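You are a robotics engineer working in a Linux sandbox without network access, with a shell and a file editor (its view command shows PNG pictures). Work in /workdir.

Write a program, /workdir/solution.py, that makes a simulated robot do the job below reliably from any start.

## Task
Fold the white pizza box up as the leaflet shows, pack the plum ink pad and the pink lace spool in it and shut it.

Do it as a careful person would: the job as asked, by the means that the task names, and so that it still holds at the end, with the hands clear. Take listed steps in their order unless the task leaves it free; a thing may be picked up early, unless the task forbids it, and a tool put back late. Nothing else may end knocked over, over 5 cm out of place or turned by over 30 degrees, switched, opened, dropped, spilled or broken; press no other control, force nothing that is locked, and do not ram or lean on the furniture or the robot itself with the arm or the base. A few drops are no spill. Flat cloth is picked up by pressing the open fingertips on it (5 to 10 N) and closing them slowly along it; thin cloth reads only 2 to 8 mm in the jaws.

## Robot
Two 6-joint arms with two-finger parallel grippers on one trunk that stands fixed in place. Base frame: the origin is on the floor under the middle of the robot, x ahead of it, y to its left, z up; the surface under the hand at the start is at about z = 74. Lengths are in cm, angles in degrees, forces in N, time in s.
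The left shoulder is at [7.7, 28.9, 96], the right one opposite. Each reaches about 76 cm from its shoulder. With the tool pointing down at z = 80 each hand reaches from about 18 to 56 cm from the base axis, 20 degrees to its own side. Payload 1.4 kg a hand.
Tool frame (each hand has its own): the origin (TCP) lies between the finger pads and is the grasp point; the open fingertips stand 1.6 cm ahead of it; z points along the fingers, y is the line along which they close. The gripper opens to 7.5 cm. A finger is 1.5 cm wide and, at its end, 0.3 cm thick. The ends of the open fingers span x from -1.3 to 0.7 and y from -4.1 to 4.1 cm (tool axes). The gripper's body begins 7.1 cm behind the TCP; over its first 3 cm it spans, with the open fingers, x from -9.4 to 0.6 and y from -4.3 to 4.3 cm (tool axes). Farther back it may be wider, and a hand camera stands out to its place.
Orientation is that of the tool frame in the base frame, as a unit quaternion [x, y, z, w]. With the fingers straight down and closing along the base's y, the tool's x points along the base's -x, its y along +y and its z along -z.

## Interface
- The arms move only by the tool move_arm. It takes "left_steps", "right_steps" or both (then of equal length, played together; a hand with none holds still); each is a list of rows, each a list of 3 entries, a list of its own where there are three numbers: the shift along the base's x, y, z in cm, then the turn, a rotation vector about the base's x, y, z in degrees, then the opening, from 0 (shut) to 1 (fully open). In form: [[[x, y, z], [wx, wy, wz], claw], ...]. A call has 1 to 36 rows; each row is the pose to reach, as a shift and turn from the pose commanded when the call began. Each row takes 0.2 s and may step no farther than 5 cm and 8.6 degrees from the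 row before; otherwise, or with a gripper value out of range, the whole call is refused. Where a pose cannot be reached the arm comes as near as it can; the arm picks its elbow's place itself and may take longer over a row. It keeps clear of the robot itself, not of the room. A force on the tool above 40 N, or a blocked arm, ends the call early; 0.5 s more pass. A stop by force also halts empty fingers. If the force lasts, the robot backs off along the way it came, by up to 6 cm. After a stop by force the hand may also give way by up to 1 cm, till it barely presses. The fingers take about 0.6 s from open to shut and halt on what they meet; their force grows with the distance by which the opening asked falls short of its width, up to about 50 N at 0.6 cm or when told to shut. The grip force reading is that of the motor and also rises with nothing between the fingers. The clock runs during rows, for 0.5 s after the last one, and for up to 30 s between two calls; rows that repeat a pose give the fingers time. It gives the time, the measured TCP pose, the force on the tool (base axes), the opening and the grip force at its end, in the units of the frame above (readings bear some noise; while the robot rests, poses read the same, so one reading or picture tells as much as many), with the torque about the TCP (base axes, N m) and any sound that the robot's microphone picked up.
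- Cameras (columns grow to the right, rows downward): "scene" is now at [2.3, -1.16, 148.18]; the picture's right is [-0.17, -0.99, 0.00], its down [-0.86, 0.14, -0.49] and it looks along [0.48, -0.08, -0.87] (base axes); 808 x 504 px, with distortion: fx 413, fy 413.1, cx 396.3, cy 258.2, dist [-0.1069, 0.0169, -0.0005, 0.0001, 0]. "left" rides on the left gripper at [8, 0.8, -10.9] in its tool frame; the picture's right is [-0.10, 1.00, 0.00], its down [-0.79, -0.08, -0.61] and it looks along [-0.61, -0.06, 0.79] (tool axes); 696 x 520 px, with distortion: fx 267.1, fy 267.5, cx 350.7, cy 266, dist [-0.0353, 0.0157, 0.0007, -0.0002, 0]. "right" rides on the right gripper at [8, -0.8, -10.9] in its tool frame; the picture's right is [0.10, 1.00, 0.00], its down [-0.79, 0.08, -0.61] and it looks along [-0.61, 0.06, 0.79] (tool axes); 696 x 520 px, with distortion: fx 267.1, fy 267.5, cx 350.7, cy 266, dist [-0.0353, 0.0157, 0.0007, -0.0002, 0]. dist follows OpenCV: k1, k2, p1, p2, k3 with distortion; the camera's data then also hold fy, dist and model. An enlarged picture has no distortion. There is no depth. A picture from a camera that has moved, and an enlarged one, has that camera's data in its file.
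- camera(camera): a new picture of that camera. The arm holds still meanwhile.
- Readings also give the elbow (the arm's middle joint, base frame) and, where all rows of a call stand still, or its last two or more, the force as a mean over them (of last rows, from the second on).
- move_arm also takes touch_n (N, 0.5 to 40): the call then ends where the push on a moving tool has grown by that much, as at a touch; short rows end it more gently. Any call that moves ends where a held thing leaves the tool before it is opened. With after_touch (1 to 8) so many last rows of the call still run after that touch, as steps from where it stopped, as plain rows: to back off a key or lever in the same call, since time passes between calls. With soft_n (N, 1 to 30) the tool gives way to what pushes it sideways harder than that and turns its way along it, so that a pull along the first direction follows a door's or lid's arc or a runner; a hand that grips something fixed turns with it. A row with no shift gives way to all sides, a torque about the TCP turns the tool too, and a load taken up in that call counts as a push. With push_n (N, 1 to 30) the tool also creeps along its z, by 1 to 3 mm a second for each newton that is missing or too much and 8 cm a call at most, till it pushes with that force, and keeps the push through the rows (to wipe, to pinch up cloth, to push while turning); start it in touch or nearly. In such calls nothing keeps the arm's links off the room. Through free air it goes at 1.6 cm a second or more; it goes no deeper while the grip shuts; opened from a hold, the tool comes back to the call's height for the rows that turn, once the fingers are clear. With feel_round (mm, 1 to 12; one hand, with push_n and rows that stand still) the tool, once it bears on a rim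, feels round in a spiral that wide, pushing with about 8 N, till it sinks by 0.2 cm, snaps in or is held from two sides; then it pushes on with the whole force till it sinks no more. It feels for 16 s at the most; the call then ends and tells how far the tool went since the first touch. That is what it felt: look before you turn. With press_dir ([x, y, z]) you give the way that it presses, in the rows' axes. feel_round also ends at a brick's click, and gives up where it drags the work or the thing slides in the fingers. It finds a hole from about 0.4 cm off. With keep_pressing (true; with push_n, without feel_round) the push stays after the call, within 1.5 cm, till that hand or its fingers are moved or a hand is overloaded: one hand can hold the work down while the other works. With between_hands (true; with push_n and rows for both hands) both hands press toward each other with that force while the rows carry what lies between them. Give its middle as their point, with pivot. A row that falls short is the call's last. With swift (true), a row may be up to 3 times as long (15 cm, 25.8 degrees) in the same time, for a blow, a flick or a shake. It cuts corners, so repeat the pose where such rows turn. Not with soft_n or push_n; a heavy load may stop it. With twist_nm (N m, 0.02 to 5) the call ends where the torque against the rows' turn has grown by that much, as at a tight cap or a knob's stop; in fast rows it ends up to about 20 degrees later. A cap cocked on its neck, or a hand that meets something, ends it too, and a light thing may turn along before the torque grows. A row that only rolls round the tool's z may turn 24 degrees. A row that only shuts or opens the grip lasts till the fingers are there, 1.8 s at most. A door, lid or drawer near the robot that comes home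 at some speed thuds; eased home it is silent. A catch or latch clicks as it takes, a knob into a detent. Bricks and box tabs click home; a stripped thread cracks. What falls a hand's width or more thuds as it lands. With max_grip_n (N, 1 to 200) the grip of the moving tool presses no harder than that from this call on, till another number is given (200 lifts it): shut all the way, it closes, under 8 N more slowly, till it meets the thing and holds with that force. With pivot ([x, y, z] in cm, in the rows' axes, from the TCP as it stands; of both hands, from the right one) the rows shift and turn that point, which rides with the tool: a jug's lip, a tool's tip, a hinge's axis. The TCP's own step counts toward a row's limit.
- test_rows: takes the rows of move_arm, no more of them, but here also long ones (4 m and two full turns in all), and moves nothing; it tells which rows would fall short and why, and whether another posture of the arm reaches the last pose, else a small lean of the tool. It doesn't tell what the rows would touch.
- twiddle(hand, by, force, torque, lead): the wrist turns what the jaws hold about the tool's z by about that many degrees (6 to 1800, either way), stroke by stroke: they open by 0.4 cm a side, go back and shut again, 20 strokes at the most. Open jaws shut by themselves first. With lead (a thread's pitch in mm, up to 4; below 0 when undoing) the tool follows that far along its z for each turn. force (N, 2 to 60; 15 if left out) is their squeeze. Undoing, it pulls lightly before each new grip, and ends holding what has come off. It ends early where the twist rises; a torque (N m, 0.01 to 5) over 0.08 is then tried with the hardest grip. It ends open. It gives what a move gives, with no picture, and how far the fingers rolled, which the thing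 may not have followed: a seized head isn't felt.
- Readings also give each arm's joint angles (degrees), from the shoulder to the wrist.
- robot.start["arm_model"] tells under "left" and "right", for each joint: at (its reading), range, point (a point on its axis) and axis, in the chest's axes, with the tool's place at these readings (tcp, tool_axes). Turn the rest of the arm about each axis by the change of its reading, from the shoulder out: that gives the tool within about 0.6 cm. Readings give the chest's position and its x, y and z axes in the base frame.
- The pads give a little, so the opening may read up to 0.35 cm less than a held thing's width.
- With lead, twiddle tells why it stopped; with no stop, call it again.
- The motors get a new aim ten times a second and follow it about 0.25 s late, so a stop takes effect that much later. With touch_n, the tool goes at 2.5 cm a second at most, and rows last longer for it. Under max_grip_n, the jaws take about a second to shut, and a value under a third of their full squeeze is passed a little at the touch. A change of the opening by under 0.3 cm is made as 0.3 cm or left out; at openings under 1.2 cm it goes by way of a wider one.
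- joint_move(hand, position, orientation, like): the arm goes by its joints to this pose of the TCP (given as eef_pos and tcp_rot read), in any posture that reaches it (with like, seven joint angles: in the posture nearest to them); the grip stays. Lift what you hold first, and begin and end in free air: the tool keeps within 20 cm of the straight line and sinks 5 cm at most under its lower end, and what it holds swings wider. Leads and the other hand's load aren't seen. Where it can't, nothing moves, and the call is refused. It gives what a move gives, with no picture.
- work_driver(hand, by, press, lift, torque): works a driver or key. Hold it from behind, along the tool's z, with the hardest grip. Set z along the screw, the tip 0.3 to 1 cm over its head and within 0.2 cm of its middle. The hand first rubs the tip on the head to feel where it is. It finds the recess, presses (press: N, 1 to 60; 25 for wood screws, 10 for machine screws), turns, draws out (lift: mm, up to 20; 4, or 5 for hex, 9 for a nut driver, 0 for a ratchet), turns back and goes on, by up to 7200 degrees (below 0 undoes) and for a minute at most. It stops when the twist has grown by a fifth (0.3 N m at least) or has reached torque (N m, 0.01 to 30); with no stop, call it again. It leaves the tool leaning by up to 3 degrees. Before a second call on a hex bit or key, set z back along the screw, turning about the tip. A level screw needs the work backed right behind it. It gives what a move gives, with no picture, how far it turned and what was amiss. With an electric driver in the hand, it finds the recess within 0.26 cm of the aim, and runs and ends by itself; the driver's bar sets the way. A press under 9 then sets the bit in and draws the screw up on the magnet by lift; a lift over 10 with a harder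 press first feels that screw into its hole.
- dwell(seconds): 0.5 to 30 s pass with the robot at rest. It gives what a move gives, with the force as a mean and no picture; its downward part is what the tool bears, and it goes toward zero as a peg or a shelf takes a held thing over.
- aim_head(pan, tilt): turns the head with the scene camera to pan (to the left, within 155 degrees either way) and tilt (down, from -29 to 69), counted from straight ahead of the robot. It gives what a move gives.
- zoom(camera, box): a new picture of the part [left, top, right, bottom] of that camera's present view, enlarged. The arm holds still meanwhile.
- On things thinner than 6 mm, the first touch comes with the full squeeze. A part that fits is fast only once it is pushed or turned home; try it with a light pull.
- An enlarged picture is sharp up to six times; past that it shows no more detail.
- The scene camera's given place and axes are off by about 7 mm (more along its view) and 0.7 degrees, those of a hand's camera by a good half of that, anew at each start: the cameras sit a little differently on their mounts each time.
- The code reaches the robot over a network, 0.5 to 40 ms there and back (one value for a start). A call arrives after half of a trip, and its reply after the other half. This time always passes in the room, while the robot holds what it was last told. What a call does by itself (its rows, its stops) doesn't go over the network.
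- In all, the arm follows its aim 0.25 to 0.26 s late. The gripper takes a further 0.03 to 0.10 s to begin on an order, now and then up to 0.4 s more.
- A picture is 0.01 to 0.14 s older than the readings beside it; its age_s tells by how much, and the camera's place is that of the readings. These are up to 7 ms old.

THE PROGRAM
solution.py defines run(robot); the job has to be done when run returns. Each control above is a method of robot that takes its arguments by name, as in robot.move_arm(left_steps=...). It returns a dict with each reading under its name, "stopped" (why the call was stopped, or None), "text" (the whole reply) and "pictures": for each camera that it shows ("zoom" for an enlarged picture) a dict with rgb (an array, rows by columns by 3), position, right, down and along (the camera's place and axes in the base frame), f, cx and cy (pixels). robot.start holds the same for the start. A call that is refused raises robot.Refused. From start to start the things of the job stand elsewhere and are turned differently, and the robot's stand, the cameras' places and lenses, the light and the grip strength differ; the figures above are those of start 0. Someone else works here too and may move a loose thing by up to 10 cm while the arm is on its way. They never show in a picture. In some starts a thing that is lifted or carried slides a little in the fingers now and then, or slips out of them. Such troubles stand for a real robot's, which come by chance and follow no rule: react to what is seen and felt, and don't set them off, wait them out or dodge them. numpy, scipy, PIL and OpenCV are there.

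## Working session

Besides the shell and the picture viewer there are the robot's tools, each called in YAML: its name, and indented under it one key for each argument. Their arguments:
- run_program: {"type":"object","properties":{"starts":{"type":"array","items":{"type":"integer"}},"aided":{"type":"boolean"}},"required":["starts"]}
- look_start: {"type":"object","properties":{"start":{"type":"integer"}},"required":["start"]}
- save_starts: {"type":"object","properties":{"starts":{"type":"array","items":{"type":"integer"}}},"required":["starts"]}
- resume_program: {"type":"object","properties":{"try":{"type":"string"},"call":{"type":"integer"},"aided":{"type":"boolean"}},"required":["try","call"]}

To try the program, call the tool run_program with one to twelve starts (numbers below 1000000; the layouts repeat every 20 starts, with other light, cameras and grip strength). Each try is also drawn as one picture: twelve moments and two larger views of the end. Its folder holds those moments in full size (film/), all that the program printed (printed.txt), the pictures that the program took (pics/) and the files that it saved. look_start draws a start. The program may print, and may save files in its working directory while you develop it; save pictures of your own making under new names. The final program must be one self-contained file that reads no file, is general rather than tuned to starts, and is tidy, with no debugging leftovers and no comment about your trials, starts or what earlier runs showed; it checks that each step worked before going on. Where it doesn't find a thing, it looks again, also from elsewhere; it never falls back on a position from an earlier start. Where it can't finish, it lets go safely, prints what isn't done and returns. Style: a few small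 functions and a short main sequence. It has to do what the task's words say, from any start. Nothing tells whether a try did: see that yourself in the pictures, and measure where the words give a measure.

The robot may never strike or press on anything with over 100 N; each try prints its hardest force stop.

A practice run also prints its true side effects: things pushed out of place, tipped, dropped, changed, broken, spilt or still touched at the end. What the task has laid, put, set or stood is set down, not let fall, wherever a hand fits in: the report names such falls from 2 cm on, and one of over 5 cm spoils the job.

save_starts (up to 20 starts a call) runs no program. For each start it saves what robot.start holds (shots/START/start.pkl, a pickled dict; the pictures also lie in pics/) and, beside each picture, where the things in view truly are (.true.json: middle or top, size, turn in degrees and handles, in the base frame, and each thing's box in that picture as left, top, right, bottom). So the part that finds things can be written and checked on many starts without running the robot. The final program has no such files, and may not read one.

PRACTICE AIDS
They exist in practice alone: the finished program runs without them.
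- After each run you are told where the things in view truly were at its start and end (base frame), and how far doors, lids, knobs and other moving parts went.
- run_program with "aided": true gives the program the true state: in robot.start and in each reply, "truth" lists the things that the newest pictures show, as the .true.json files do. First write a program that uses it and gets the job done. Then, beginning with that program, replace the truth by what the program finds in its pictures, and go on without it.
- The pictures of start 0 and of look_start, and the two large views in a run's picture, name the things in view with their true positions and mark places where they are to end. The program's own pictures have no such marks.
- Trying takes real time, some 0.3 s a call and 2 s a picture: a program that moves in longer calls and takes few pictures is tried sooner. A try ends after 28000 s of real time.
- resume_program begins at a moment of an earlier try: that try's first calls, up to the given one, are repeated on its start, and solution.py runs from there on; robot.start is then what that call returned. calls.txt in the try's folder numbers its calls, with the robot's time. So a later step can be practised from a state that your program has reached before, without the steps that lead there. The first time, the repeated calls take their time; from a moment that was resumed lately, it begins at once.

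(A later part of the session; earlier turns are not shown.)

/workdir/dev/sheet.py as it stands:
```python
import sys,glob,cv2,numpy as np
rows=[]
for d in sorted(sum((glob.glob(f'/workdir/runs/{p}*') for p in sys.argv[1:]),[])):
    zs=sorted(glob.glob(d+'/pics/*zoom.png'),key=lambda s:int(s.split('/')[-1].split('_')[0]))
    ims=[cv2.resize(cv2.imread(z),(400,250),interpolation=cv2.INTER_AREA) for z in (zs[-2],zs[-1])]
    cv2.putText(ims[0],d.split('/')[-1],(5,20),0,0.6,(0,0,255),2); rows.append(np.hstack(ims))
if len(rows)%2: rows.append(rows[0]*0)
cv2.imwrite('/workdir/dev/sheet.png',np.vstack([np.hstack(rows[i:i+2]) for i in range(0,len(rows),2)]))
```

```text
truly, at the start (base frame, cm): white pizza box middle [41.7, 3.4, 74.1], turned -176.0 degrees; plum ink pad middle [51.4, 29.0, 74.8], turned -57.0 degrees; white pizza box inside top [41.7, 3.2, 74.3], turned -176.0 degrees; pink lace spool middle [51.1, -40.3, 74.9], turned -86.0 degrees; white pizza box right front ear middle [29.9, 13.0, 74.1], turned to -0.0 degrees (shut 90.0, open 0.0); white pizza box right side middle [30.6, 2.6, 74.1], turned to 0.0 degrees (shut 90.0, open 0.0); white pizza box front wall middle [40.9, 13.7, 74.1], turned to -0.0 degrees (shut 90.0, open 0.0); white pizza box wall top middle [40.7, 16.4, 74.1], turned to -0.0 degrees (shut 90.0, open 0.0); white pizza box inner wall middle [40.5, 19.1, 74.1], turned to 0.0 degrees (shut 90.0, open 0.0); white pizza box right back ear middle [31.4, -7.7, 74.1], turned to 0.0 degrees (shut 90.0, open 0.0); white pizza box back wall middle [42.5, -6.9, 74.1], turned to -0.0 degrees (shut 90.0, open 0.0); white pizza box left front ear middle [51.9, 14.7, 74.1], turned to -0.0 degrees (shut 90.0, open 0.0); white pizza box left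 side middle [52.7, 4.2, 74.1], turned to 0.0 degrees (shut 90.0, open 0.0); white pizza box left back ear middle [53.5, -6.0, 74.1], turned to 0.0 degrees (shut 90.0, open 0.0); white pizza box right lid wing middle [33.2, -17.7, 74.1], turned to 0.0 degrees (shut 90.0, open 0.0); white pizza box lid flap middle [43.9, -26.0, 74.1], turned to 0.0 degrees (shut 90.0, open 0.0)
truly, at the end (base frame, cm): white pizza box middle [44.7, 6.5, 74.1], turned -176.0 degrees; plum ink pad middle [47.1, 9.0, 75.1], turned -86.0 degrees; white pizza box wall top middle [44.2, 14.0, 79.0], turned to 90.1 degrees (shut 90.0, open 0.0); white pizza box front wall middle [44.2, 14.4, 76.6], turned to 89.4 degrees (shut 90.0, open 0.0); white pizza box inner wall middle [44.2, 13.7, 76.6], turned to 89.9 degrees (shut 90.0, open 0.0); white pizza box lid flap middle [44.3, 13.3, 76.3], turned to 83.7 degrees (shut 90.0, open 0.0); white pizza box right side middle [36.1, 5.9, 76.6], turned to 91.2 degrees (shut 90.0, open 0.0); white pizza box right lid wing middle [36.6, 5.5, 76.8], turned to 91.9 degrees (shut 90.0, open 0.0); white pizza box lid middle [44.8, 5.8, 78.6], turned to 95.0 degrees (shut 90.0, open 0.0); pink t-shirt middle [66.5, 50.7, 76.2], its own corners (two of the hem, then the upper outer ends) [[68.8, 45.6, 74.3], [65.9, 51.1, 74.2], [72.7, 53.9, 74.1], [55.0, 46.3, 74.1]], the middle of its top edge [63.0, 55.2, 74.2], 22% lying open
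truly, parts that move: white pizza box right front ear turns from 90 (shut) to 0 (open) degrees: -0 at the start, -60.2 to 152.4 on the way, 89.6 at the end; white pizza box right side turns from 90 (shut) to 0 (open) degrees: 0 at the start, 0 to 155.1 on the way, 91.2 at the end; white pizza box front wall turns from 90 (shut) to 0 (open) degrees: -0 at the start, -2.5 to 91.4 on the way, 89.4 at the end; white pizza box wall top turns from 90 (shut) to 0 (open) degrees: -0 at the start, -0.1 to 96.7 on the way, 90.1 at the end; white pizza box inner wall turns from 90 (shut) to 0 (open) degrees: 0 at the start, 0 to 109.9 on the way, 89.9 at the end; white pizza box right back ear turns from 90 (shut) to 0 (open) degrees: 0 at the start, -60.2 to 152.1 on the way, 90.1 at the end; white pizza box back wall turns from 90 (shut) to 0 (open) degrees: -0 at the start, -1.3 to 90.6 on the way, 87.5 at the end; white pizza box left front ear turns from 90 (shut) to 0 (open) degrees: -0 at the start, -74.5 to 152.4 on the way, 89.6 at the end

start 261: the program ran to its end; ended at 1393 s after 560 calls; force stops 0; side effects: none; picture: runs/127_start261/film.png
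truly, at the start (base frame, cm): white pizza box middle [31.8, -0.9, 74.1], turned -158.0 degrees; plum ink pad middle [32.3, 28.0, 74.8], turned -97.0 degrees; white pizza box inside top [31.9, -1.1, 74.3], turned -158.0 degrees; pink lace spool middle [35.2, -39.3, 74.9], turned -55.0 degrees; white pizza box wall top middle [27.0, 11.2, 74.1], turned to -0.0 degrees (shut 90.0, open 0.0); white pizza box inner wall middle [25.9, 13.7, 74.1], turned to 0.0 degrees (shut 90.0, open 0.0); white pizza box front wall middle [28.0, 8.6, 74.1], turned to -0.0 degrees (shut 90.0, open 0.0); white pizza box right lid wing middle [30.1, -23.7, 74.1], turned to 0.0 degrees (shut 90.0, open 0.0); white pizza box lid middle [39.3, -19.6, 74.1], turned to 0.0 degrees (shut 90.0, open 0.0); white pizza box left front ear middle [38.2, 12.9, 74.1], turned to -0.0 degrees (shut 90.0, open 0.0); white pizza box back wall middle [35.7, -10.5, 74.1], turned to -0.0 degrees (shut 90.0, open 0.0); white pizza box right back ear middle [25.4, -14.6, 74.1], turned to 0.0 degrees (shut 90.0, open 0.0); white pizza box lid flap middle [42.8, -28.3, 74.1], turned to 0.0 degrees (shut 90.0, open 0.0); white pizza box left side middle [42.1, 3.2, 74.1], turned to 0.0 degrees (shut 90.0, open 0.0); white pizza box left lid wing middle [48.7, -16.2, 74.1], turned to 0.0 degrees (shut 90.0, open 0.0); white pizza box right front ear middle [17.6, 4.7, 74.1], turned to -0.0 degrees (shut 90.0, open 0.0)
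truly, at the end (base frame, cm): white pizza box middle [39.0, 3.0, 74.1], turned -175.0 degrees; plum ink pad middle [41.4, 5.6, 75.1], turned 96.0 degrees; white pizza box inside top [39.1, 2.8, 74.3], turned -175.0 degrees; pink t-shirt middle [51.5, 45.7, 76.2], its own corners (two of the hem, then the upper outer ends) [[53.8, 40.6, 74.3], [50.9, 46.1, 74.2], [57.7, 48.9, 74.1], [40.0, 41.3, 74.1]], the middle of its top edge [48.0, 50.2, 74.2], 22% lying open; white pizza box wall top middle [38.3, 10.6, 79.0], turned to 86.4 degrees (shut 90.0, open 0.0); white pizza box front wall middle [38.3, 10.9, 76.6], turned to 89.4 degrees (shut 90.0, open 0.0); white pizza box inner wall middle [38.4, 10.2, 76.6], turned to 93.0 degrees (shut 90.0, open 0.0); white pizza box lid flap middle [38.4, 9.7, 76.3], turned to 84.5 degrees (shut 90.0, open 0.0); white pizza box right back ear middle [33.8, -5.1, 76.5], turned to 89.4 degrees (shut 90.0, open 0.0); white pizza box lid middle [39.1, 2.3, 78.6], turned to 95.0 degrees (shut 90.0, open 0.0); white pizza box right side middle [30.4, 2.2, 76.6], turned to 90.2 degrees (shut 90.0, open 0.0); white pizza box back wall middle [39.8, -5.0, 76.6], turned to 87.6 degrees (shut 90.0, open 0.0); white pizza box right lid wing middle [31.0, 1.8, 76.8], turned to 92.5 degrees (shut 90.0, open 0.0)
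truly, parts that move: white pizza box wall top turns from 90 (shut) to 0 (open) degrees: -0 at the start, -0.1 to 97.9 on the way, 86.4 at the end; white pizza box inner wall turns from 90 (shut) to 0 (open) degrees: 0 at the start, -1 to 108.3 on the way, 93 at the end; white pizza box front wall turns from 90 (shut) to 0 (open) degrees: -0 at the start, -1.2 to 91.5 on the way, 89.4 at the end; white pizza box right lid wing turns from 90 (shut) to 0 (open) degrees: 0 at the start, 0 to 155.4 on the way, 92.5 at the end; white pizza box lid turns from 90 (shut) to 0 (open) degrees: 0 at the start, -2.8 to 95 on the way, 95 at the end; white pizza box left front ear turns from 90 (shut) to 0 (open) degrees: -0 at the start, -72.2 to 152.4 on the way, 89.6 at the end; white pizza box back wall turns from 90 (shut) to 0 (open) degrees: -0 at the start, -1.3 to 90.5 on the way, 87.6 at the end; white pizza box right back ear turns from 90 (shut) to 0 (open) degrees: 0 at the start, -49.1 to 152.5 on the way, 89.4 at the end
Broke off an attempt to fold the near wing in: out of reach, approached as far as the arm can: row 23 (row 23: the arm would meet the robot's body; short by 0.6 cm and 0.0 degrees)
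Broke off an attempt to fold the near wing in: out of reach, approached as far as the arm can: row 24 (row 24: joint 6 at its end (1 is at the shoulder); short by 0.6 cm and 3.0 degrees)

start 262: the program ran to its end; ended at 1164 s after 459 calls; force stops 0; side effects: none; picture: runs/127_start262/film.png
truly, at the start (base frame, cm): white pizza box middle [30.9, -10.5, 74.1], turned 155.0 degrees; plum ink pad middle [36.0, 17.7, 74.8], turned -82.0 degrees; white pizza box inside top [30.8, -10.7, 74.3], turned 155.0 degrees; pink lace spool middle [31.5, -50.4, 74.9], turned -100.0 degrees; white pizza box right front ear middle [25.3, 3.6, 74.1], turned to -0.0 degrees (shut 90.0, open 0.0); white pizza box left lid wing middle [31.4, -33.3, 74.1], turned to 0.0 degrees (shut 90.0, open 0.0); white pizza box left back ear middle [36.5, -24.5, 74.1], turned to 0.0 degrees (shut 90.0, open 0.0); white pizza box front wall middle [35.2, -1.2, 74.1], turned to -0.0 degrees (shut 90.0, open 0.0); white pizza box right side middle [20.8, -5.9, 74.1], turned to 0.0 degrees (shut 90.0, open 0.0); white pizza box wall top middle [36.4, 1.3, 74.1], turned to -0.0 degrees (shut 90.0, open 0.0); white pizza box inner wall middle [37.5, 3.8, 74.1], turned to 0.0 degrees (shut 90.0, open 0.0); white pizza box lid middle [22.4, -28.8, 74.1], turned to -0.0 degrees (shut 90.0, open 0.0); white pizza box back wall middle [26.5, -19.9, 74.1], turned to -0.0 degrees (shut 90.0, open 0.0); white pizza box left side middle [40.9, -15.2, 74.1], turned to 0.0 degrees (shut 90.0, open 0.0); white pizza box lid flap middle [18.4, -37.3, 74.1], turned to 0.0 degrees (shut 90.0, open 0.0); white pizza box left front ear middle [45.3, -5.7, 74.1], turned to -0.0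 degrees (shut 90.0, open 0.0)
truly, at the end (base frame, cm): white pizza box middle [42.3, 7.0, 74.1], turned -179.0 degrees; plum ink pad middle [44.9, 9.0, 75.1], turned -89.0 degrees; pink t-shirt middle [51.5, 40.7, 76.2], its own corners (two of the hem, then the upper outer ends) [[53.8, 35.6, 74.3], [50.9, 41.1, 74.2], [57.7, 43.9, 74.1], [40.0, 36.3, 74.1]], the middle of its top edge [48.0, 45.2, 74.2], 22% lying open; white pizza box wall top middle [42.2, 14.6, 79.0], turned to 88.4 degrees (shut 90.0, open 0.0); white pizza box front wall middle [42.2, 14.9, 76.6], turned to 89.4 degrees (shut 90.0, open 0.0); white pizza box inner wall middle [42.2, 14.2, 76.6], turned to 90.9 degrees (shut 90.0, open 0.0); white pizza box lid flap middle [42.2, 13.7, 76.4], turned to 84.8 degrees (shut 90.0, open 0.0); white pizza box right side middle [33.7, 6.9, 76.6], turned to 91.1 degrees (shut 90.0, open 0.0); kit box leaflet middle [63.7, -23.6, 87.3], turned -78.0 degrees; white pizza box right lid wing middle [34.2, 6.4, 76.8], turned to 92.5 degrees (shut 90.0, open 0.0); white pizza box lid middle [42.3, 6.3, 78.7], turned to 94.7 degrees (shut 90.0, open 0.0); white pizza box left side middle [50.9, 7.1, 76.6], turned to 91.1 degrees (shut 90.0, open 0.0); white pizza box left lid wing middle [50.5, 6.6, 76.8], turned to 91.6 degrees (shut 90.0, open 0.0)
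truly, parts that move: white pizza box right front ear turns from 90 (shut) to 0 (open) degrees: -0 at the start, -71.6 to 152.9 on the way, 89.6 at the end; white pizza box left lid wing turns from 90 (shut) to 0 (open) degrees: 0 at the start, 0 to 153.9 on the way, 91.6 at the end; white pizza box left back ear turns from 90 (shut) to 0 (open) degrees: 0 at the start, -72.9 to 152.8 on the way, 90.1 at the end; white pizza box front wall turns from 90 (shut) to 0 (open) degrees: -0 at the start, -1.3 to 91.6 on the way, 89.4 at the end; white pizza box right side turns from 90 (shut) to 0 (open) degrees: 0 at the start, 0 to 158.7 on the way, 91.1 at the end; white pizza box wall top turns from 90 (shut) to 0 (open) degrees: -0 at the start, -0.1 to 97.4 on the way, 88.4 at the end; white pizza box inner wall turns from 90 (shut) to 0 (open) degrees: 0 at the start, 0 to 108.9 on the way, 90.9 at the end; white pizza box lid turns from 90 (shut) to 0 (open) degrees: -0 at the start, -0.4 to 94.7 on the way, 94.7 at the end

start 270: the program ran to its end; ended at 1334 s after 544 calls; force stops 0; side effects: none; picture: runs/127_start270/film.png
truly, at the start (base frame, cm): white pizza box middle [28.1, 0.2, 74.1], turned -177.0 degrees; plum ink pad middle [35.9, 26.4, 74.8], turned -66.0 degrees; white pizza box inside top [28.1, 0.0, 74.3], turned -177.0 degrees; pink lace spool middle [32.1, -37.6, 74.9], turned -82.0 degrees; white pizza box left front ear middle [38.6, 11.2, 74.1], turned to -0.0 degrees (shut 90.0, open 0.0); white pizza box inner wall middle [27.3, 15.9, 74.1], turned to 0.0 degrees (shut 90.0, open 0.0); white pizza box wall top middle [27.4, 13.2, 74.1], turned to -0.0 degrees (shut 90.0, open 0.0); white pizza box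 front wall middle [27.6, 10.5, 74.1], turned to -0.0 degrees (shut 90.0, open 0.0); white pizza box back wall middle [28.7, -10.2, 74.1], turned to -0.0 degrees (shut 90.0, open 0.0); white pizza box left side middle [39.2, 0.7, 74.1], turned to 0.0 degrees (shut 90.0, open 0.0); white pizza box lid middle [29.2, -19.9, 74.1], turned to 0.0 degrees (shut 90.0, open 0.0); white pizza box left lid wing middle [39.2, -19.7, 74.1], turned to 0.0 degrees (shut 90.0, open 0.0); white pizza box left back ear middle [39.7, -9.5, 74.1], turned to 0.0 degrees (shut 90.0, open 0.0); white pizza box right lid wing middle [19.2, -20.8, 74.1], turned to 0.0 degrees (shut 90.0, open 0.0); white pizza box right back ear middle [17.6, -10.7, 74.1], turned to 0.0 degrees (shut 90.0, open 0.0); white pizza box right front ear middle [16.5, 10.1, 74.1], turned to -0.0 degrees (shut 90.0, open 0.0)
truly, at the end (base frame, cm): white pizza box middle [38.6, 4.9, 74.1], turned -176.0 degrees; plum ink pad middle [41.3, 7.3, 75.1], turned -85.0 degrees; white pizza box inside top [38.6, 4.8, 74.3], turned -176.0 degrees; pink t-shirt middle [51.5, 50.7, 76.2], its own corners (two of the hem, then the upper outer ends) [[53.8, 45.6, 74.3], [50.9, 51.1, 74.2], [57.7, 53.9, 74.1], [40.0, 46.3, 74.1]], the middle of its top edge [48.0, 55.2, 74.2], 22% lying open; white pizza box wall top middle [38.0, 12.5, 79.0], turned to 87.9 degrees (shut 90.0, open 0.0); white pizza box front wall middle [38.0, 12.8, 76.6], turned to 89.4 degrees (shut 90.0, open 0.0); white pizza box inner wall middle [38.1, 12.1, 76.6], turned to 91.4 degrees (shut 90.0, open 0.0); white pizza box lid flap middle [38.1, 11.7, 76.3], turned to 84.6 degrees (shut 90.0, open 0.0); white pizza box lid middle [38.7, 4.2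, 78.6], turned to 95.0 degrees (shut 90.0, open 0.0); white pizza box right side middle [30.1, 4.3, 76.6], turned to 91.3 degrees (shut 90.0, open 0.0); white pizza box right lid wing middle [30.6, 3.8, 76.8], turned to 92.2 degrees (shut 90.0, open 0.0); white pizza box back wall middle [39.3, -3.1, 76.6], turned to 87.5 degrees (shut 90.0, open 0.0); white pizza box left side middle [47.2, 5.6, 76.6], turned to 91.4 degrees (shut 90.0, open 0.0)
truly, parts that move: white pizza box left front ear turns from 90 (shut) to 0 (open) degrees: -0 at the start, -73.7 to 153 on the way, 89.6 at the end; white pizza box inner wall turns from 90 (shut) to 0 (open) degrees: 0 at the start, 0 to 109.7 on the way, 91.4 at the end; white pizza box wall top turns from 90 (shut) to 0 (open) degrees: -0 at the start, -0.1 to 97 on the way, 87.9 at the end; white pizza box front wall turns from 90 (shut) to 0 (open) degrees: -0 at the start, -0.3 to 91.5 on the way, 89.4 at the end; white pizza box back wall turns from 90 (shut) to 0 (open) degrees: -0 at the start, -1.3 to 90.6 on the way, 87.5 at the end; white pizza box left side turns from 90 (shut) to 0 (open) degrees: 0 at the start, 0 to 159.3 on the way, 91.4 at the end; white pizza box lid turns from 90 (shut) to 0 (open) degrees: 0 at the start, -0.3 to 95 on the way, 95 at the end; white pizza box left lid wing turns from 90 (shut) to 0 (open) degrees: 0 at the start, 0 to 154.2 on the way, 91.8 at the end

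start 276: the program ran to its end; ended at 1327 s after 540 calls; force stops 0; side effects: none; picture: runs/127_start276/film.png
truly, at the start (base frame, cm): white pizza box middle [27.5, 3.5, 74.1], turned 169.0 degrees; plum ink pad middle [36.3, 30.7, 74.8], turned -66.0 degrees; white pizza box inside top [27.5, 3.4, 74.3], turned 169.0 degrees; pink lace spool middle [35.5, -39.2, 74.9], turned -123.0 degrees; white pizza box front wall middle [29.5, 13.7, 74.1], turned to -0.0 degrees (shut 90.0, open 0.0); white pizza box wall top middle [30.1, 16.4, 74.1], turned to -0.0 degrees (shut 90.0, open 0.0); white pizza box right side middle [16.7, 5.7, 74.1], turned to 0.0 degrees (shut 90.0, open 0.0); white pizza box right front ear middle [18.7, 16.0, 74.1], turned to -0.0 degrees (shut 90.0, open 0.0); white pizza box inner wall middle [30.6, 19.0, 74.1], turned to 0.0 degrees (shut 90.0, open 0.0); white pizza box left side middle [38.4, 1.4, 74.1], turned to 0.0 degrees (shut 90.0, open 0.0); white pizza box left front ear middle [40.4, 11.7, 74.1], turned to -0.0 degrees (shut 90.0, open 0.0); white pizza box back wall middle [25.5, -6.6, 74.1], turned to -0.0 degrees (shut 90.0, open 0.0); white pizza box right back ear middle [14.7, -4.4, 74.1], turned to 0.0 degrees (shut 90.0, open 0.0); white pizza box lid flap middle [21.8, -25.4, 74.1], turned to 0.0 degrees (shut 90.0, open 0.0); white pizza box left back ear middle [36.4, -8.7, 74.1], turned to 0.0 degrees (shut 90.0, open 0.0); white pizza box lid middle [23.6, -16.2, 74.1], turned to -0.0 degrees (shut 90.0, open 0.0)
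truly, at the end (base frame, cm): white pizza box middle [40.7, 6.4, 74.1], turned 179.0 degrees; plum ink pad middle [43.3, 8.4, 75.1], turned -91.0 degrees; pink t-shirt middle [51.5, 50.7, 76.2], its own corners (two of the hem, then the upper outer ends) [[53.8, 45.6, 74.3], [50.9, 51.1, 74.2], [57.7, 53.9, 74.1], [40.0, 46.3, 74.1]], the middle of its top edge [48.0, 55.2, 74.2], 22% lying open; white pizza box wall top middle [40.9, 14.0, 79.0], turned to 85.1 degrees (shut 90.0, open 0.0); white pizza box front wall middle [40.9, 14.3, 76.6], turned to 89.4 degrees (shut 90.0, open 0.0); white pizza box inner wall middle [40.9, 13.6, 76.6], turned to 94.0 degrees (shut 90.0, open 0.0); white pizza box lid flap middle [40.9, 13.1, 76.3], turned to 84.7 degrees (shut 90.0, open 0.0); white pizza box right side middle [32.1, 6.6, 76.6], turned to 91.3 degrees (shut 90.0, open 0.0); white pizza box right lid wing middle [32.6, 6.1, 76.8], turned to 92.0 degrees (shut 90.0, open 0.0); white pizza box lid middle [40.7, 5.7, 78.6], turned to 95.0 degrees (shut 90.0, open 0.0); white pizza box left side middle [49.3, 6.2, 76.6], turned to 91.3 degrees (shut 90.0, open 0.0); white pizza box left lid wing middle [48.9, 5.7, 76.8], turned to 91.9 degrees (shut 90.0, open 0.0)
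truly, parts that move: white pizza box front wall turns from 90 (shut) to 0 (open) degrees: -0 at the start, -0.8 to 91.4 on the way, 89.4 at the end; white pizza box wall top turns from 90 (shut) to 0 (open) degrees: -0 at the start, -0.1 to 87.9 on the way, 85.1 at the end; white pizza box right side turns from 90 (shut) to 0 (open) degrees: 0 at the start, 0 to 157.1 on the way, 91.3 at the end; white pizza box right front ear turns from 90 (shut) to 0 (open) degrees: -0 at the start, -66.3 to 152.6 on the way, 89.6 at the end; white pizza box inner wall turns from 90 (shut) to 0 (open) degrees: 0 at the start, 0 to 109.7 on the way, 94 at the end; white pizza box left side turns from 90 (shut) to 0 (open) degrees: 0 at the start, 0 to 158.8 on the way, 91.3 at the end; white pizza box left front ear turns from 90 (shut) to 0 (open) degrees: -0 at the start, -72.2 to 152.5 on the way, 89.6 at the end; white pizza box back wall turns from 90 (shut) to 0 (open) degrees: -0 at the start, -1.7 to 90.6 on the way, 87.6 at the end
Broke off an attempt to stand the near side up: out of reach, approached as far as the arm can: row 26 (row 26: the arm would meet the robot's body; short by 0.8 cm and 0.0 degrees)

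start 286: the program ran to its end; ended at 1208 s after 480 calls; force stops 0; side effects: none; picture: runs/127_start286/film.png
truly, at the start (base frame, cm): white pizza box middle [51.1, 12.4, 74.1], turned -169.0 degrees; plum ink pad middle [57.1, 42.5, 74.8], turned -116.0 degrees; white pizza box inside top [51.2, 12.2, 74.3], turned -169.0 degrees; pink lace spool middle [50.6, -30.6, 74.9], turned -113.0 degrees; white pizza box right front ear middle [38.3, 20.5, 74.1], turned to -0.0 degrees (shut 90.0, open 0.0); white pizza box right side middle [40.3, 10.2, 74.1], turned to 0.0 degrees (shut 90.0, open 0.0); white pizza box front wall middle [49.1, 22.5, 74.1], turned to -0.0 degrees (shut 90.0, open 0.0); white pizza box wall top middle [48.6, 25.2, 74.1], turned to -0.0 degrees (shut 90.0, open 0.0); white pizza box inner wall middle [48.1, 27.8, 74.1], turned to 0.0 degrees (shut 90.0, open 0.0); white pizza box right back ear middle [42.3, 0.1, 74.1], turned to 0.0 degrees (shut 90.0, open 0.0); white pizza box back wall middle [53.2, 2.2, 74.1], turned to -0.0 degrees (shut 90.0, open 0.0); white pizza box left front ear middle [59.9, 24.8, 74.1], turned to -0.0 degrees (shut 90.0, open 0.0); white pizza box right lid wing middle [45.3, -9.6, 74.1], turned to 0.0 degrees (shut 90.0, open 0.0); white pizza box left side middle [62.0, 14.5, 74.1], turned to 0.0 degrees (shut 90.0, open 0.0); white pizza box lid flap middle [56.9, -16.5, 74.1], turned to 0.0 degrees (shut 90.0, open 0.0)
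truly, at the end (base frame, cm): white pizza box middle [41.3, 5.1, 74.1], turned -176.0 degrees; plum ink pad middle [43.5, 7.8, 75.1], turned 94.0 degrees; white pizza box wall top middle [40.7, 12.7, 79.0], turned to 85.2 degrees (shut 90.0, open 0.0); white pizza box front wall middle [40.7, 13.0, 76.6], turned to 89.4 degrees (shut 90.0, open 0.0); white pizza box inner wall middle [40.8, 12.3, 76.6], turned to 93.9 degrees (shut 90.0, open 0.0); white pizza box lid flap middle [40.8, 11.8, 76.3], turned to 84.7 degrees (shut 90.0, open 0.0); white pizza box right side middle [32.7, 4.4, 76.6], turned to 91.2 degrees (shut 90.0, open 0.0); white pizza box right lid wing middle [33.3, 4.0, 76.8], turned to 93.1 degrees (shut 90.0, open 0.0); white pizza box lid middle [41.4, 4.4, 78.6], turned to 95.0 degrees (shut 90.0, open 0.0)
truly, parts that move: white pizza box right front ear turns from 90 (shut) to 0 (open) degrees: -0 at the start, -61.8 to 152.3 on the way, 89.6 at the end; white pizza box right side turns from 90 (shut) to 0 (open) degrees: 0 at the start, 0 to 155.6 on the way, 91.2 at the end; white pizza box front wall turns from 90 (shut) to 0 (open) degrees: -0 at the start, -0.5 to 91.4 on the way, 89.4 at the end; white pizza box wall top turns from 90 (shut) to 0 (open) degrees: -0 at the start, -0 to 89.4 on the way, 85.2 at the end; white pizza box inner wall turns from 90 (shut) to 0 (open) degrees: 0 at the start, 0 to 109.1 on the way, 93.9 at the end; white pizza box right back ear turns from 90 (shut) to 0 (open) degrees: 0 at the start, -61.7 to 151.2 on the way, 89.5 at the end; white pizza box back wall turns from 90 (shut) to 0 (open) degrees: -0 at the start, -1.7 to 90.6 on the way, 87.6 at the end; white pizza box left front ear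 turns from 90 (shut) to 0 (open) degrees: -0 at the start, -72.3 to 152.2 on the way, 89.6 at the end
```

```bash
cd /workdir && python3 dev/sheet.py 127
```

```text
(no output)
```

View /workdir/dev/sheet.png

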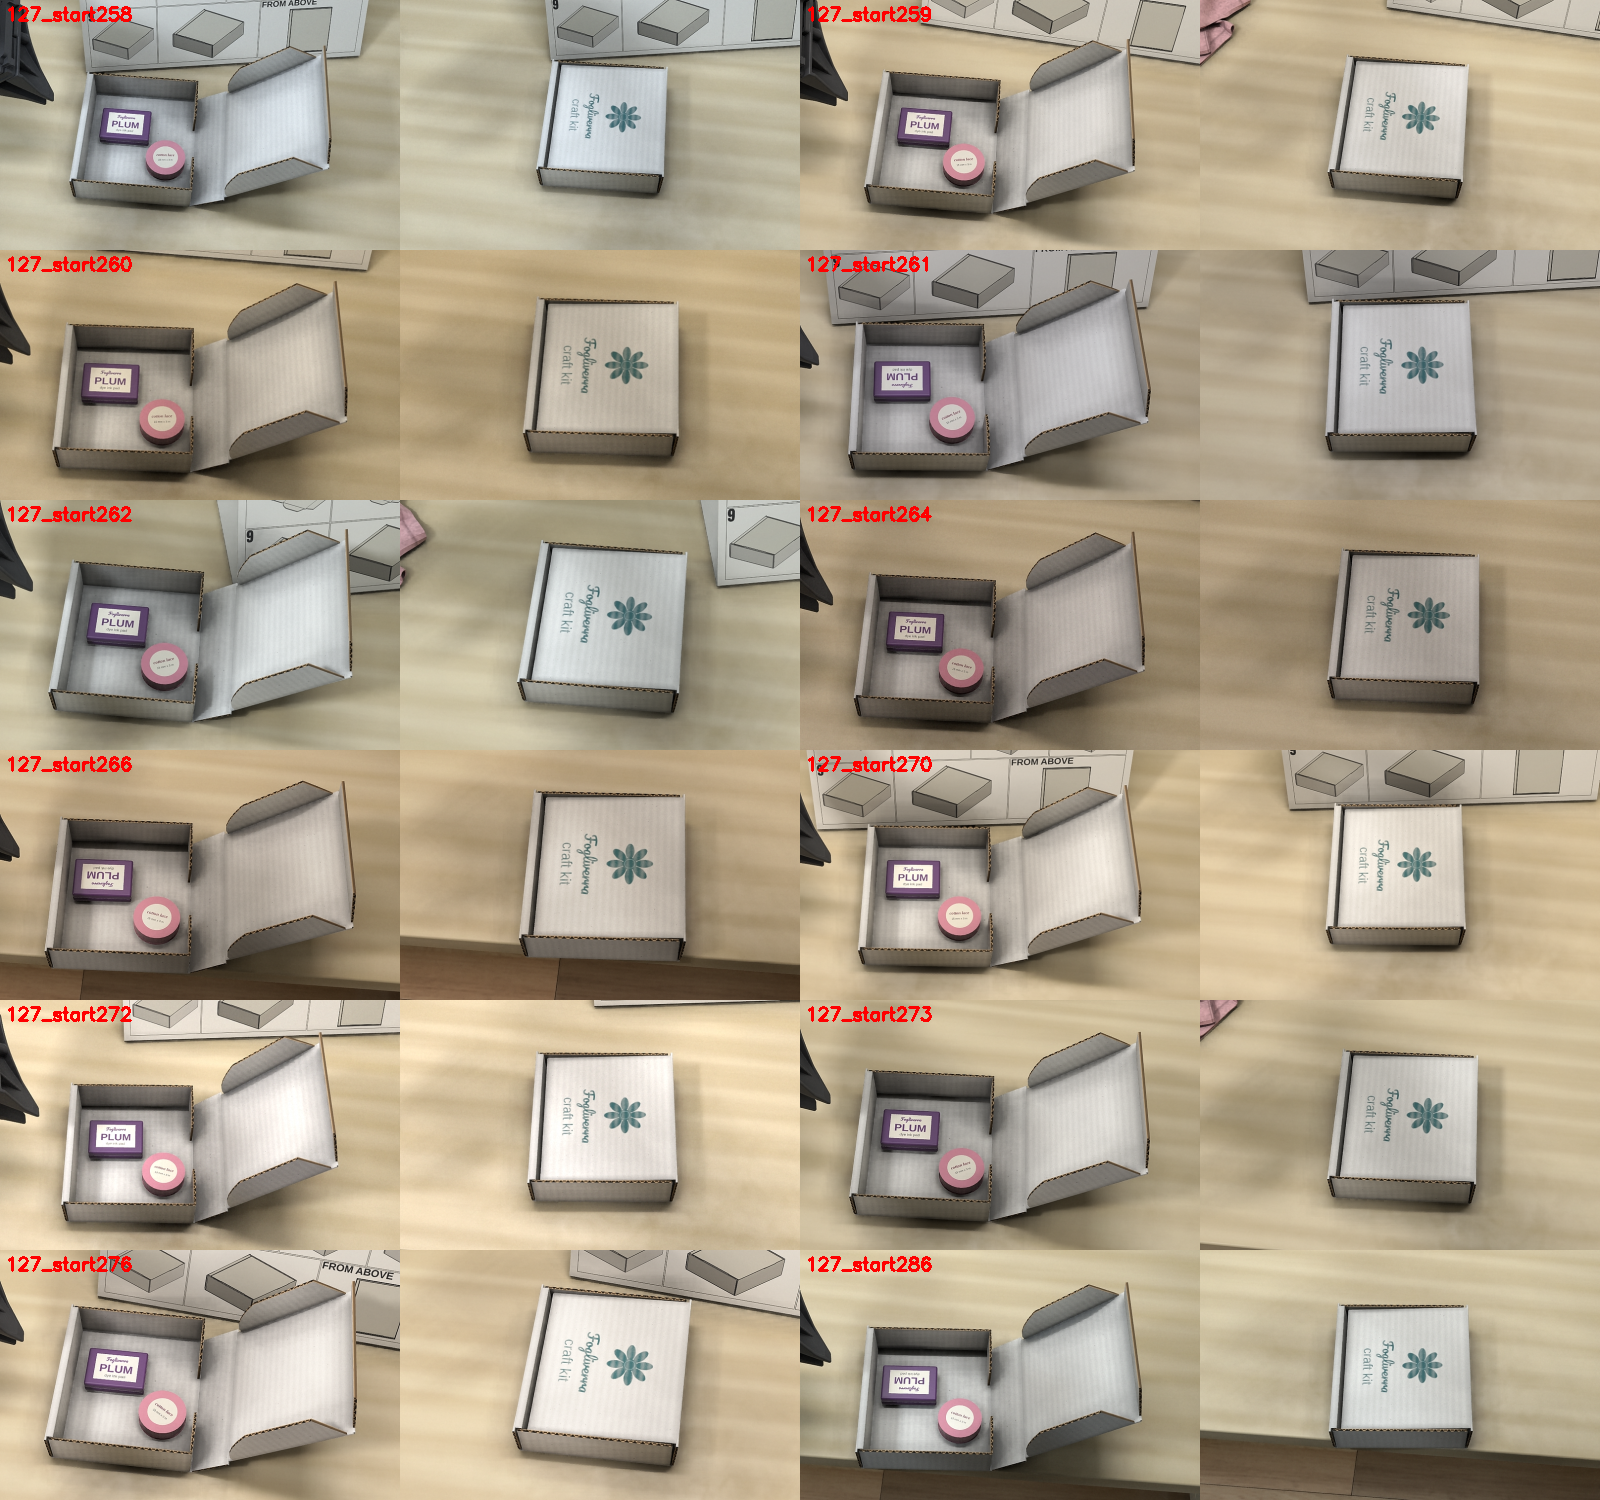

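```bash
cd /workdir; cmp <(cat src/*.py) solution.py && echo same
```

```text
same
```

run_program:
  starts: [4003,4005,4007,4008,4009,4011,4014,4015,4017,4001,4016,4002]

```text
start 4003: the program ran to its end; ended at 1051 s after 415 calls; force stops 0; side effects: none; picture: runs/128_start4003/film.png
truly, at the start (base frame, cm): white pizza box middle [33.2, -2.0, 74.1], turned -173.0 degrees; plum ink pad middle [32.8, 25.6, 74.8], turned -114.0 degrees; white pizza box inside top [33.2, -2.2, 74.3], turned -173.0 degrees; pink lace spool middle [30.4, -40.6, 74.9], turned -97.0 degrees; white pizza box lid middle [35.7, -22.0, 74.1], turned to 0.0 degrees (shut 90.0, open 0.0); white pizza box front wall middle [31.9, 8.3, 74.1], turned to -0.0 degrees (shut 90.0, open 0.0); white pizza box right front ear middle [20.9, 7.0, 74.1], turned to -0.0 degrees (shut 90.0, open 0.0); white pizza box back wall middle [34.5, -12.2, 74.1], turned to -0.0 degrees (shut 90.0, open 0.0); white pizza box wall top middle [31.6, 11.0, 74.1], turned to -0.0 degrees (shut 90.0, open 0.0); white pizza box inner wall middle [31.2, 13.6, 74.1], turned to 0.0 degrees (shut 90.0, open 0.0); white pizza box right side middle [22.2, -3.4, 74.1], turned to 0.0 degrees (shut 90.0, open 0.0); white pizza box right lid wing middle [25.8, -23.5, 74.1], turned to 0.0 degrees (shut 90.0, open 0.0); white pizza box left lid wing middle [45.7, -21.0, 74.1], turned to 0.0 degrees (shut 90.0, open 0.0); white pizza box right back ear middle [23.5, -13.6, 74.1], turned to 0.0 degrees (shut 90.0, open 0.0); white pizza box left back ear middle [45.4, -10.8, 74.1], turned to 0.0 degrees (shut 90.0, open 0.0); white pizza box lid flap middle [36.8, -31.2, 74.1], turned to 0.0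 degrees (shut 90.0, open 0.0)
truly, at the end (base frame, cm): white pizza box middle [43.4, 4.3, 74.1], turned -178.0 degrees; plum ink pad middle [45.8, 6.5, 75.1], turned 92.0 degrees; pink t-shirt middle [51.5, 45.7, 76.2], its own corners (two of the hem, then the upper outer ends) [[53.8, 40.6, 74.3], [50.9, 46.1, 74.2], [57.7, 48.9, 74.1], [40.0, 41.3, 74.1]], the middle of its top edge [48.0, 50.2, 74.2], 22% lying open; white pizza box wall top middle [43.1, 11.9, 79.0], turned to 87.5 degrees (shut 90.0, open 0.0); white pizza box front wall middle [43.1, 12.2, 76.6], turned to 89.4 degrees (shut 90.0, open 0.0); white pizza box inner wall middle [43.1, 11.5, 76.6], turned to 91.7 degrees (shut 90.0, open 0.0); white pizza box lid flap middle [43.2, 11.0, 76.4], turned to 84.8 degrees (shut 90.0, open 0.0); white pizza box right side middle [34.8, 4.0, 76.6], turned to 91.5 degrees (shut 90.0, open 0.0); white pizza box right lid wing middle [35.2, 3.6, 76.8], turned to 92.2 degrees (shut 90.0, open 0.0); white pizza box lid middle [43.4, 3.6, 78.6], turned to 94.9 degrees (shut 90.0, open 0.0)
truly, parts that move: white pizza box lid turns from 90 (shut) to 0 (open) degrees: 0 at the start, -0.7 to 94.9 on the way, 94.9 at the end; white pizza box front wall turns from 90 (shut) to 0 (open) degrees: -0 at the start, -0.1 to 91.4 on the way, 89.4 at the end; white pizza box right front ear turns from 90 (shut) to 0 (open) degrees: -0 at the start, -69 to 153 on the way, 89.6 at the end; white pizza box back wall turns from 90 (shut) to 0 (open) degrees: -0 at the start, -1.6 to 90.6 on the way, 87.5 at the end; white pizza box wall top turns from 90 (shut) to 0 (open) degrees: -0 at the start, -0.1 to 89.3 on the way, 87.5 at the end; white pizza box inner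 wall turns from 90 (shut) to 0 (open) degrees: 0 at the start, 0 to 110.5 on the way, 91.7 at the end; white pizza box right side turns from 90 (shut) to 0 (open) degrees: 0 at the start, 0 to 157.9 on the way, 91.5 at the end; white pizza box right lid wing turns from 90 (shut) to 0 (open) degrees: 0 at the start, 0 to 154.8 on the way, 92.2 at the end

start 4005: the program ran to its end; ended at 1114 s after 459 calls; force stops 0; side effects: none; picture: runs/128_start4005/film.png
truly, at the start (base frame, cm): white pizza box middle [45.8, 4.9, 74.1], turned -164.0 degrees; plum ink pad middle [49.7, 37.6, 74.8], turned -108.0 degrees; white pizza box inside top [45.8, 4.7, 74.3], turned -164.0 degrees; pink lace spool middle [46.2, -35.1, 74.9], turned -99.0 degrees; white pizza box right back ear middle [37.9, -8.0, 74.1], turned to 0.0 degrees (shut 90.0, open 0.0); white pizza box right lid wing middle [41.6, -17.5, 74.1], turned to 0.0 degrees (shut 90.0, open 0.0); white pizza box right side middle [35.1, 1.9, 74.1], turned to 0.0 degrees (shut 90.0, open 0.0); white pizza box back wall middle [48.6, -5.1, 74.1], turned to -0.0 degrees (shut 90.0, open 0.0); white pizza box lid middle [51.2, -14.5, 74.1], turned to 0.0 degrees (shut 90.0, open 0.0); white pizza box right front ear middle [32.3, 12.0, 74.1], turned to -0.0 degrees (shut 90.0, open 0.0); white pizza box lid flap middle [53.7, -23.5, 74.1], turned to 0.0 degrees (shut 90.0, open 0.0); pink t-shirt middle [66.5, 55.7, 76.2], its own corners (two of the hem, then the upper outer ends) [[68.8, 50.7, 74.3], [65.9, 56.1, 74.2], [72.7, 59.0, 74.1], [55.0, 51.3, 74.1]], the middle of its top edge [63.0, 60.3, 74.2], 22% lying open; white pizza box left lid wing middle [60.9, -12.1, 74.1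], turned to 0.0 degrees (shut 90.0, open 0.0); white pizza box front wall middle [43.0, 14.8, 74.1], turned to -0.0 degrees (shut 90.0, open 0.0); white pizza box left back ear middle [59.2, -2.0, 74.1], turned to 0.0 degrees (shut 90.0, open 0.0); white pizza box inner wall middle [41.6, 20.1, 74.1], turned to 0.0 degrees (shut 90.0, open 0.0)
truly, at the end (base frame, cm): white pizza box middle [44.9, 6.1, 74.1], turned -174.0 degrees; plum ink pad middle [47.1, 9.4, 75.1], turned 96.0 degrees; white pizza box inside top [44.9, 6.0, 74.3], turned -174.0 degrees; pink lace spool middle [46.2, -35.1, 74.9], turned -99.0 degrees; white pizza box lid flap middle [47.2, -14.3, 90.4], turned to 59.9 degrees (shut 90.0, open 0.0); white pizza box right lid wing middle [38.5, -9.8, 84.4], turned to 92.6 degrees (shut 90.0, open 0.0); white pizza box wall top middle [44.0, 13.7, 79.0], turned to 89.1 degrees (shut 90.0, open 0.0); white pizza box front wall middle [44.0, 14.0, 76.6], turned to 89.4 degrees (shut 90.0, open 0.0); white pizza box inner wall middle [44.1, 13.3, 76.6], turned to 90.0 degrees (shut 90.0, open 0.0); white pizza box lid middle [46.7, -10.1, 83.0], turned to 6.4 degrees (shut 90.0, open 0.0); white pizza box right side middle [36.3, 5.2, 76.6], turned to 91.5 degrees (shut 90.0, open 0.0); white pizza box left lid wing middle [54.7, -8.0, 84.4], turned to 91.8 degrees (shut 90.0, open 0.0); pink t-shirt middle [66.5, 55.7, 76.2], its own corners (two of the hem, then the upper outer ends) [[68.8, 50.7, 74.3], [65.9, 56.1, 74.2], [72.7, 59.0, 74.1], [55.0, 51.3, 74.1]], the middle of its top edge [63.0, 60.3, 74.2], 22% lying open
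truly, parts that move: white pizza box right back ear turns from 90 (shut) to 0 (open) degrees: 0 at the start, -63.8 to 152.2 on the way, 89.5 at the end; white pizza box right lid wing turns from 90 (shut) to 0 (open) degrees: 0 at the start, 0 to 155 on the way, 92.6 at the end; white pizza box right side turns from 90 (shut) to 0 (open) degrees: 0 at the start, 0 to 156.2 on the way, 91.5 at the end; white pizza box back wall turns from 90 (shut) to 0 (open) degrees: -0 at the start, -0.8 to 90.6 on the way, 42.4 at the end; white pizza box lid turns from 90 (shut) to 0 (open) degrees: 0 at the start, -1.6 to 19.1 on the way, 6.4 at the end; white pizza box right front ear turns from 90 (shut) to 0 (open) degrees: -0 at the start, -63.8 to 152.3 on the way, 89.6 at the end; white pizza box lid flap turns from 90 (shut) to 0 (open) degrees: 0 at the start, -7.3 to 103.2 on the way, 59.9 at the end; white pizza box left lid wing turns from 90 (shut) to 0 (open) degrees: 0 at the start, 0 to 153.7 on the way, 91.8 at the end
Not done: pack the plum ink pad, and what comes after it.

start 4007: the program ran to its end; ended at 1055 s after 414 calls; force stops 0; side effects: none; picture: runs/128_start4007/film.png
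truly, at the start (base frame, cm): white pizza box middle [38.0, 9.7, 74.1], turned -169.0 degrees; plum ink pad middle [40.6, 36.3, 74.8], turned -80.0 degrees; white pizza box inside top [38.0, 9.6, 74.3], turned -169.0 degrees; pink lace spool middle [37.5, -29.3, 74.9], turned -93.0 degrees; white pizza box right back ear middle [29.1, -2.4, 74.1], turned to 0.0 degrees (shut 90.0, open 0.0); white pizza box right lid wing middle [32.1, -12.2, 74.1], turned to 0.0 degrees (shut 90.0, open 0.0); white pizza box right side middle [27.2, 7.6, 74.1], turned to 0.0 degrees (shut 90.0, open 0.0); white pizza box wall top middle [35.5, 22.6, 74.1], turned to -0.0 degrees (shut 90.0, open 0.0); white pizza box inner wall middle [35.0, 25.2, 74.1], turned to 0.0 degrees (shut 90.0, open 0.0); white pizza box back wall middle [40.0, -0.4, 74.1], turned to -0.0 degrees (shut 90.0, open 0.0); white pizza box front wall middle [36.0, 19.9, 74.1], turned to -0.0 degrees (shut 90.0, open 0.0); white pizza box lid middle [41.9, -10.0, 74.1], turned to 0.0 degrees (shut 90.0, open 0.0); white pizza box right front ear middle [25.2, 17.9, 74.1], turned to -0.0 degrees (shut 90.0, open 0.0); white pizza box left front ear middle [46.9, 22.2, 74.1], turned to -0.0 degrees (shut 90.0, open 0.0); white pizza box lid flap middle [43.7, -19.2, 74.1], turned to 0.0 degrees (shut 90.0, open 0.0); white pizza box left side middle [48.9, 11.9, 74.1], turned to 0.0 degrees (shut 90.0, open 0.0)
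truly, at the end (base frame, cm): white pizza box middle [40.7, 10.0, 74.1], turned -177.0 degrees; plum ink pad middle [42.9, 12.5, 75.1], turned -87.0 degrees; white pizza box wall top middle [40.3, 17.6, 79.0], turned to 88.2 degrees (shut 90.0, open 0.0); white pizza box front wall middle [40.3, 18.0, 76.6], turned to 89.4 degrees (shut 90.0, open 0.0); white pizza box inner wall middle [40.3, 17.3, 76.6], turned to 91.1 degrees (shut 90.0, open 0.0); white pizza box lid flap middle [40.3, 16.8, 76.3], turned to 84.4 degrees (shut 90.0, open 0.0); pink t-shirt middle [56.5, 55.7, 76.2], its own corners (two of the hem, then the upper outer ends) [[58.8, 50.7, 74.3], [55.9, 56.1, 74.2], [62.7, 59.0, 74.1], [45.0, 51.3, 74.1]], the middle of its top edge [53.0, 60.3, 74.2], 22% lying open; white pizza box right side middle [32.1, 9.6, 76.6], turned to 91.3 degrees (shut 90.0, open 0.0); white pizza box right lid wing middle [32.6, 9.2, 76.8], turned to 92.6 degrees (shut 90.0, open 0.0); white pizza box lid middle [40.7, 9.3, 78.6], turned to 95.0 degrees (shut 90.0, open 0.0); white pizza box left side middle [49.3, 10.4, 76.6], turned to 91.3 degrees (shut 90.0, open 0.0); white pizza box left lid wing middle [48.8, 9.9, 76.8], turned to 91.3 degrees (shut 90.0, open 0.0)
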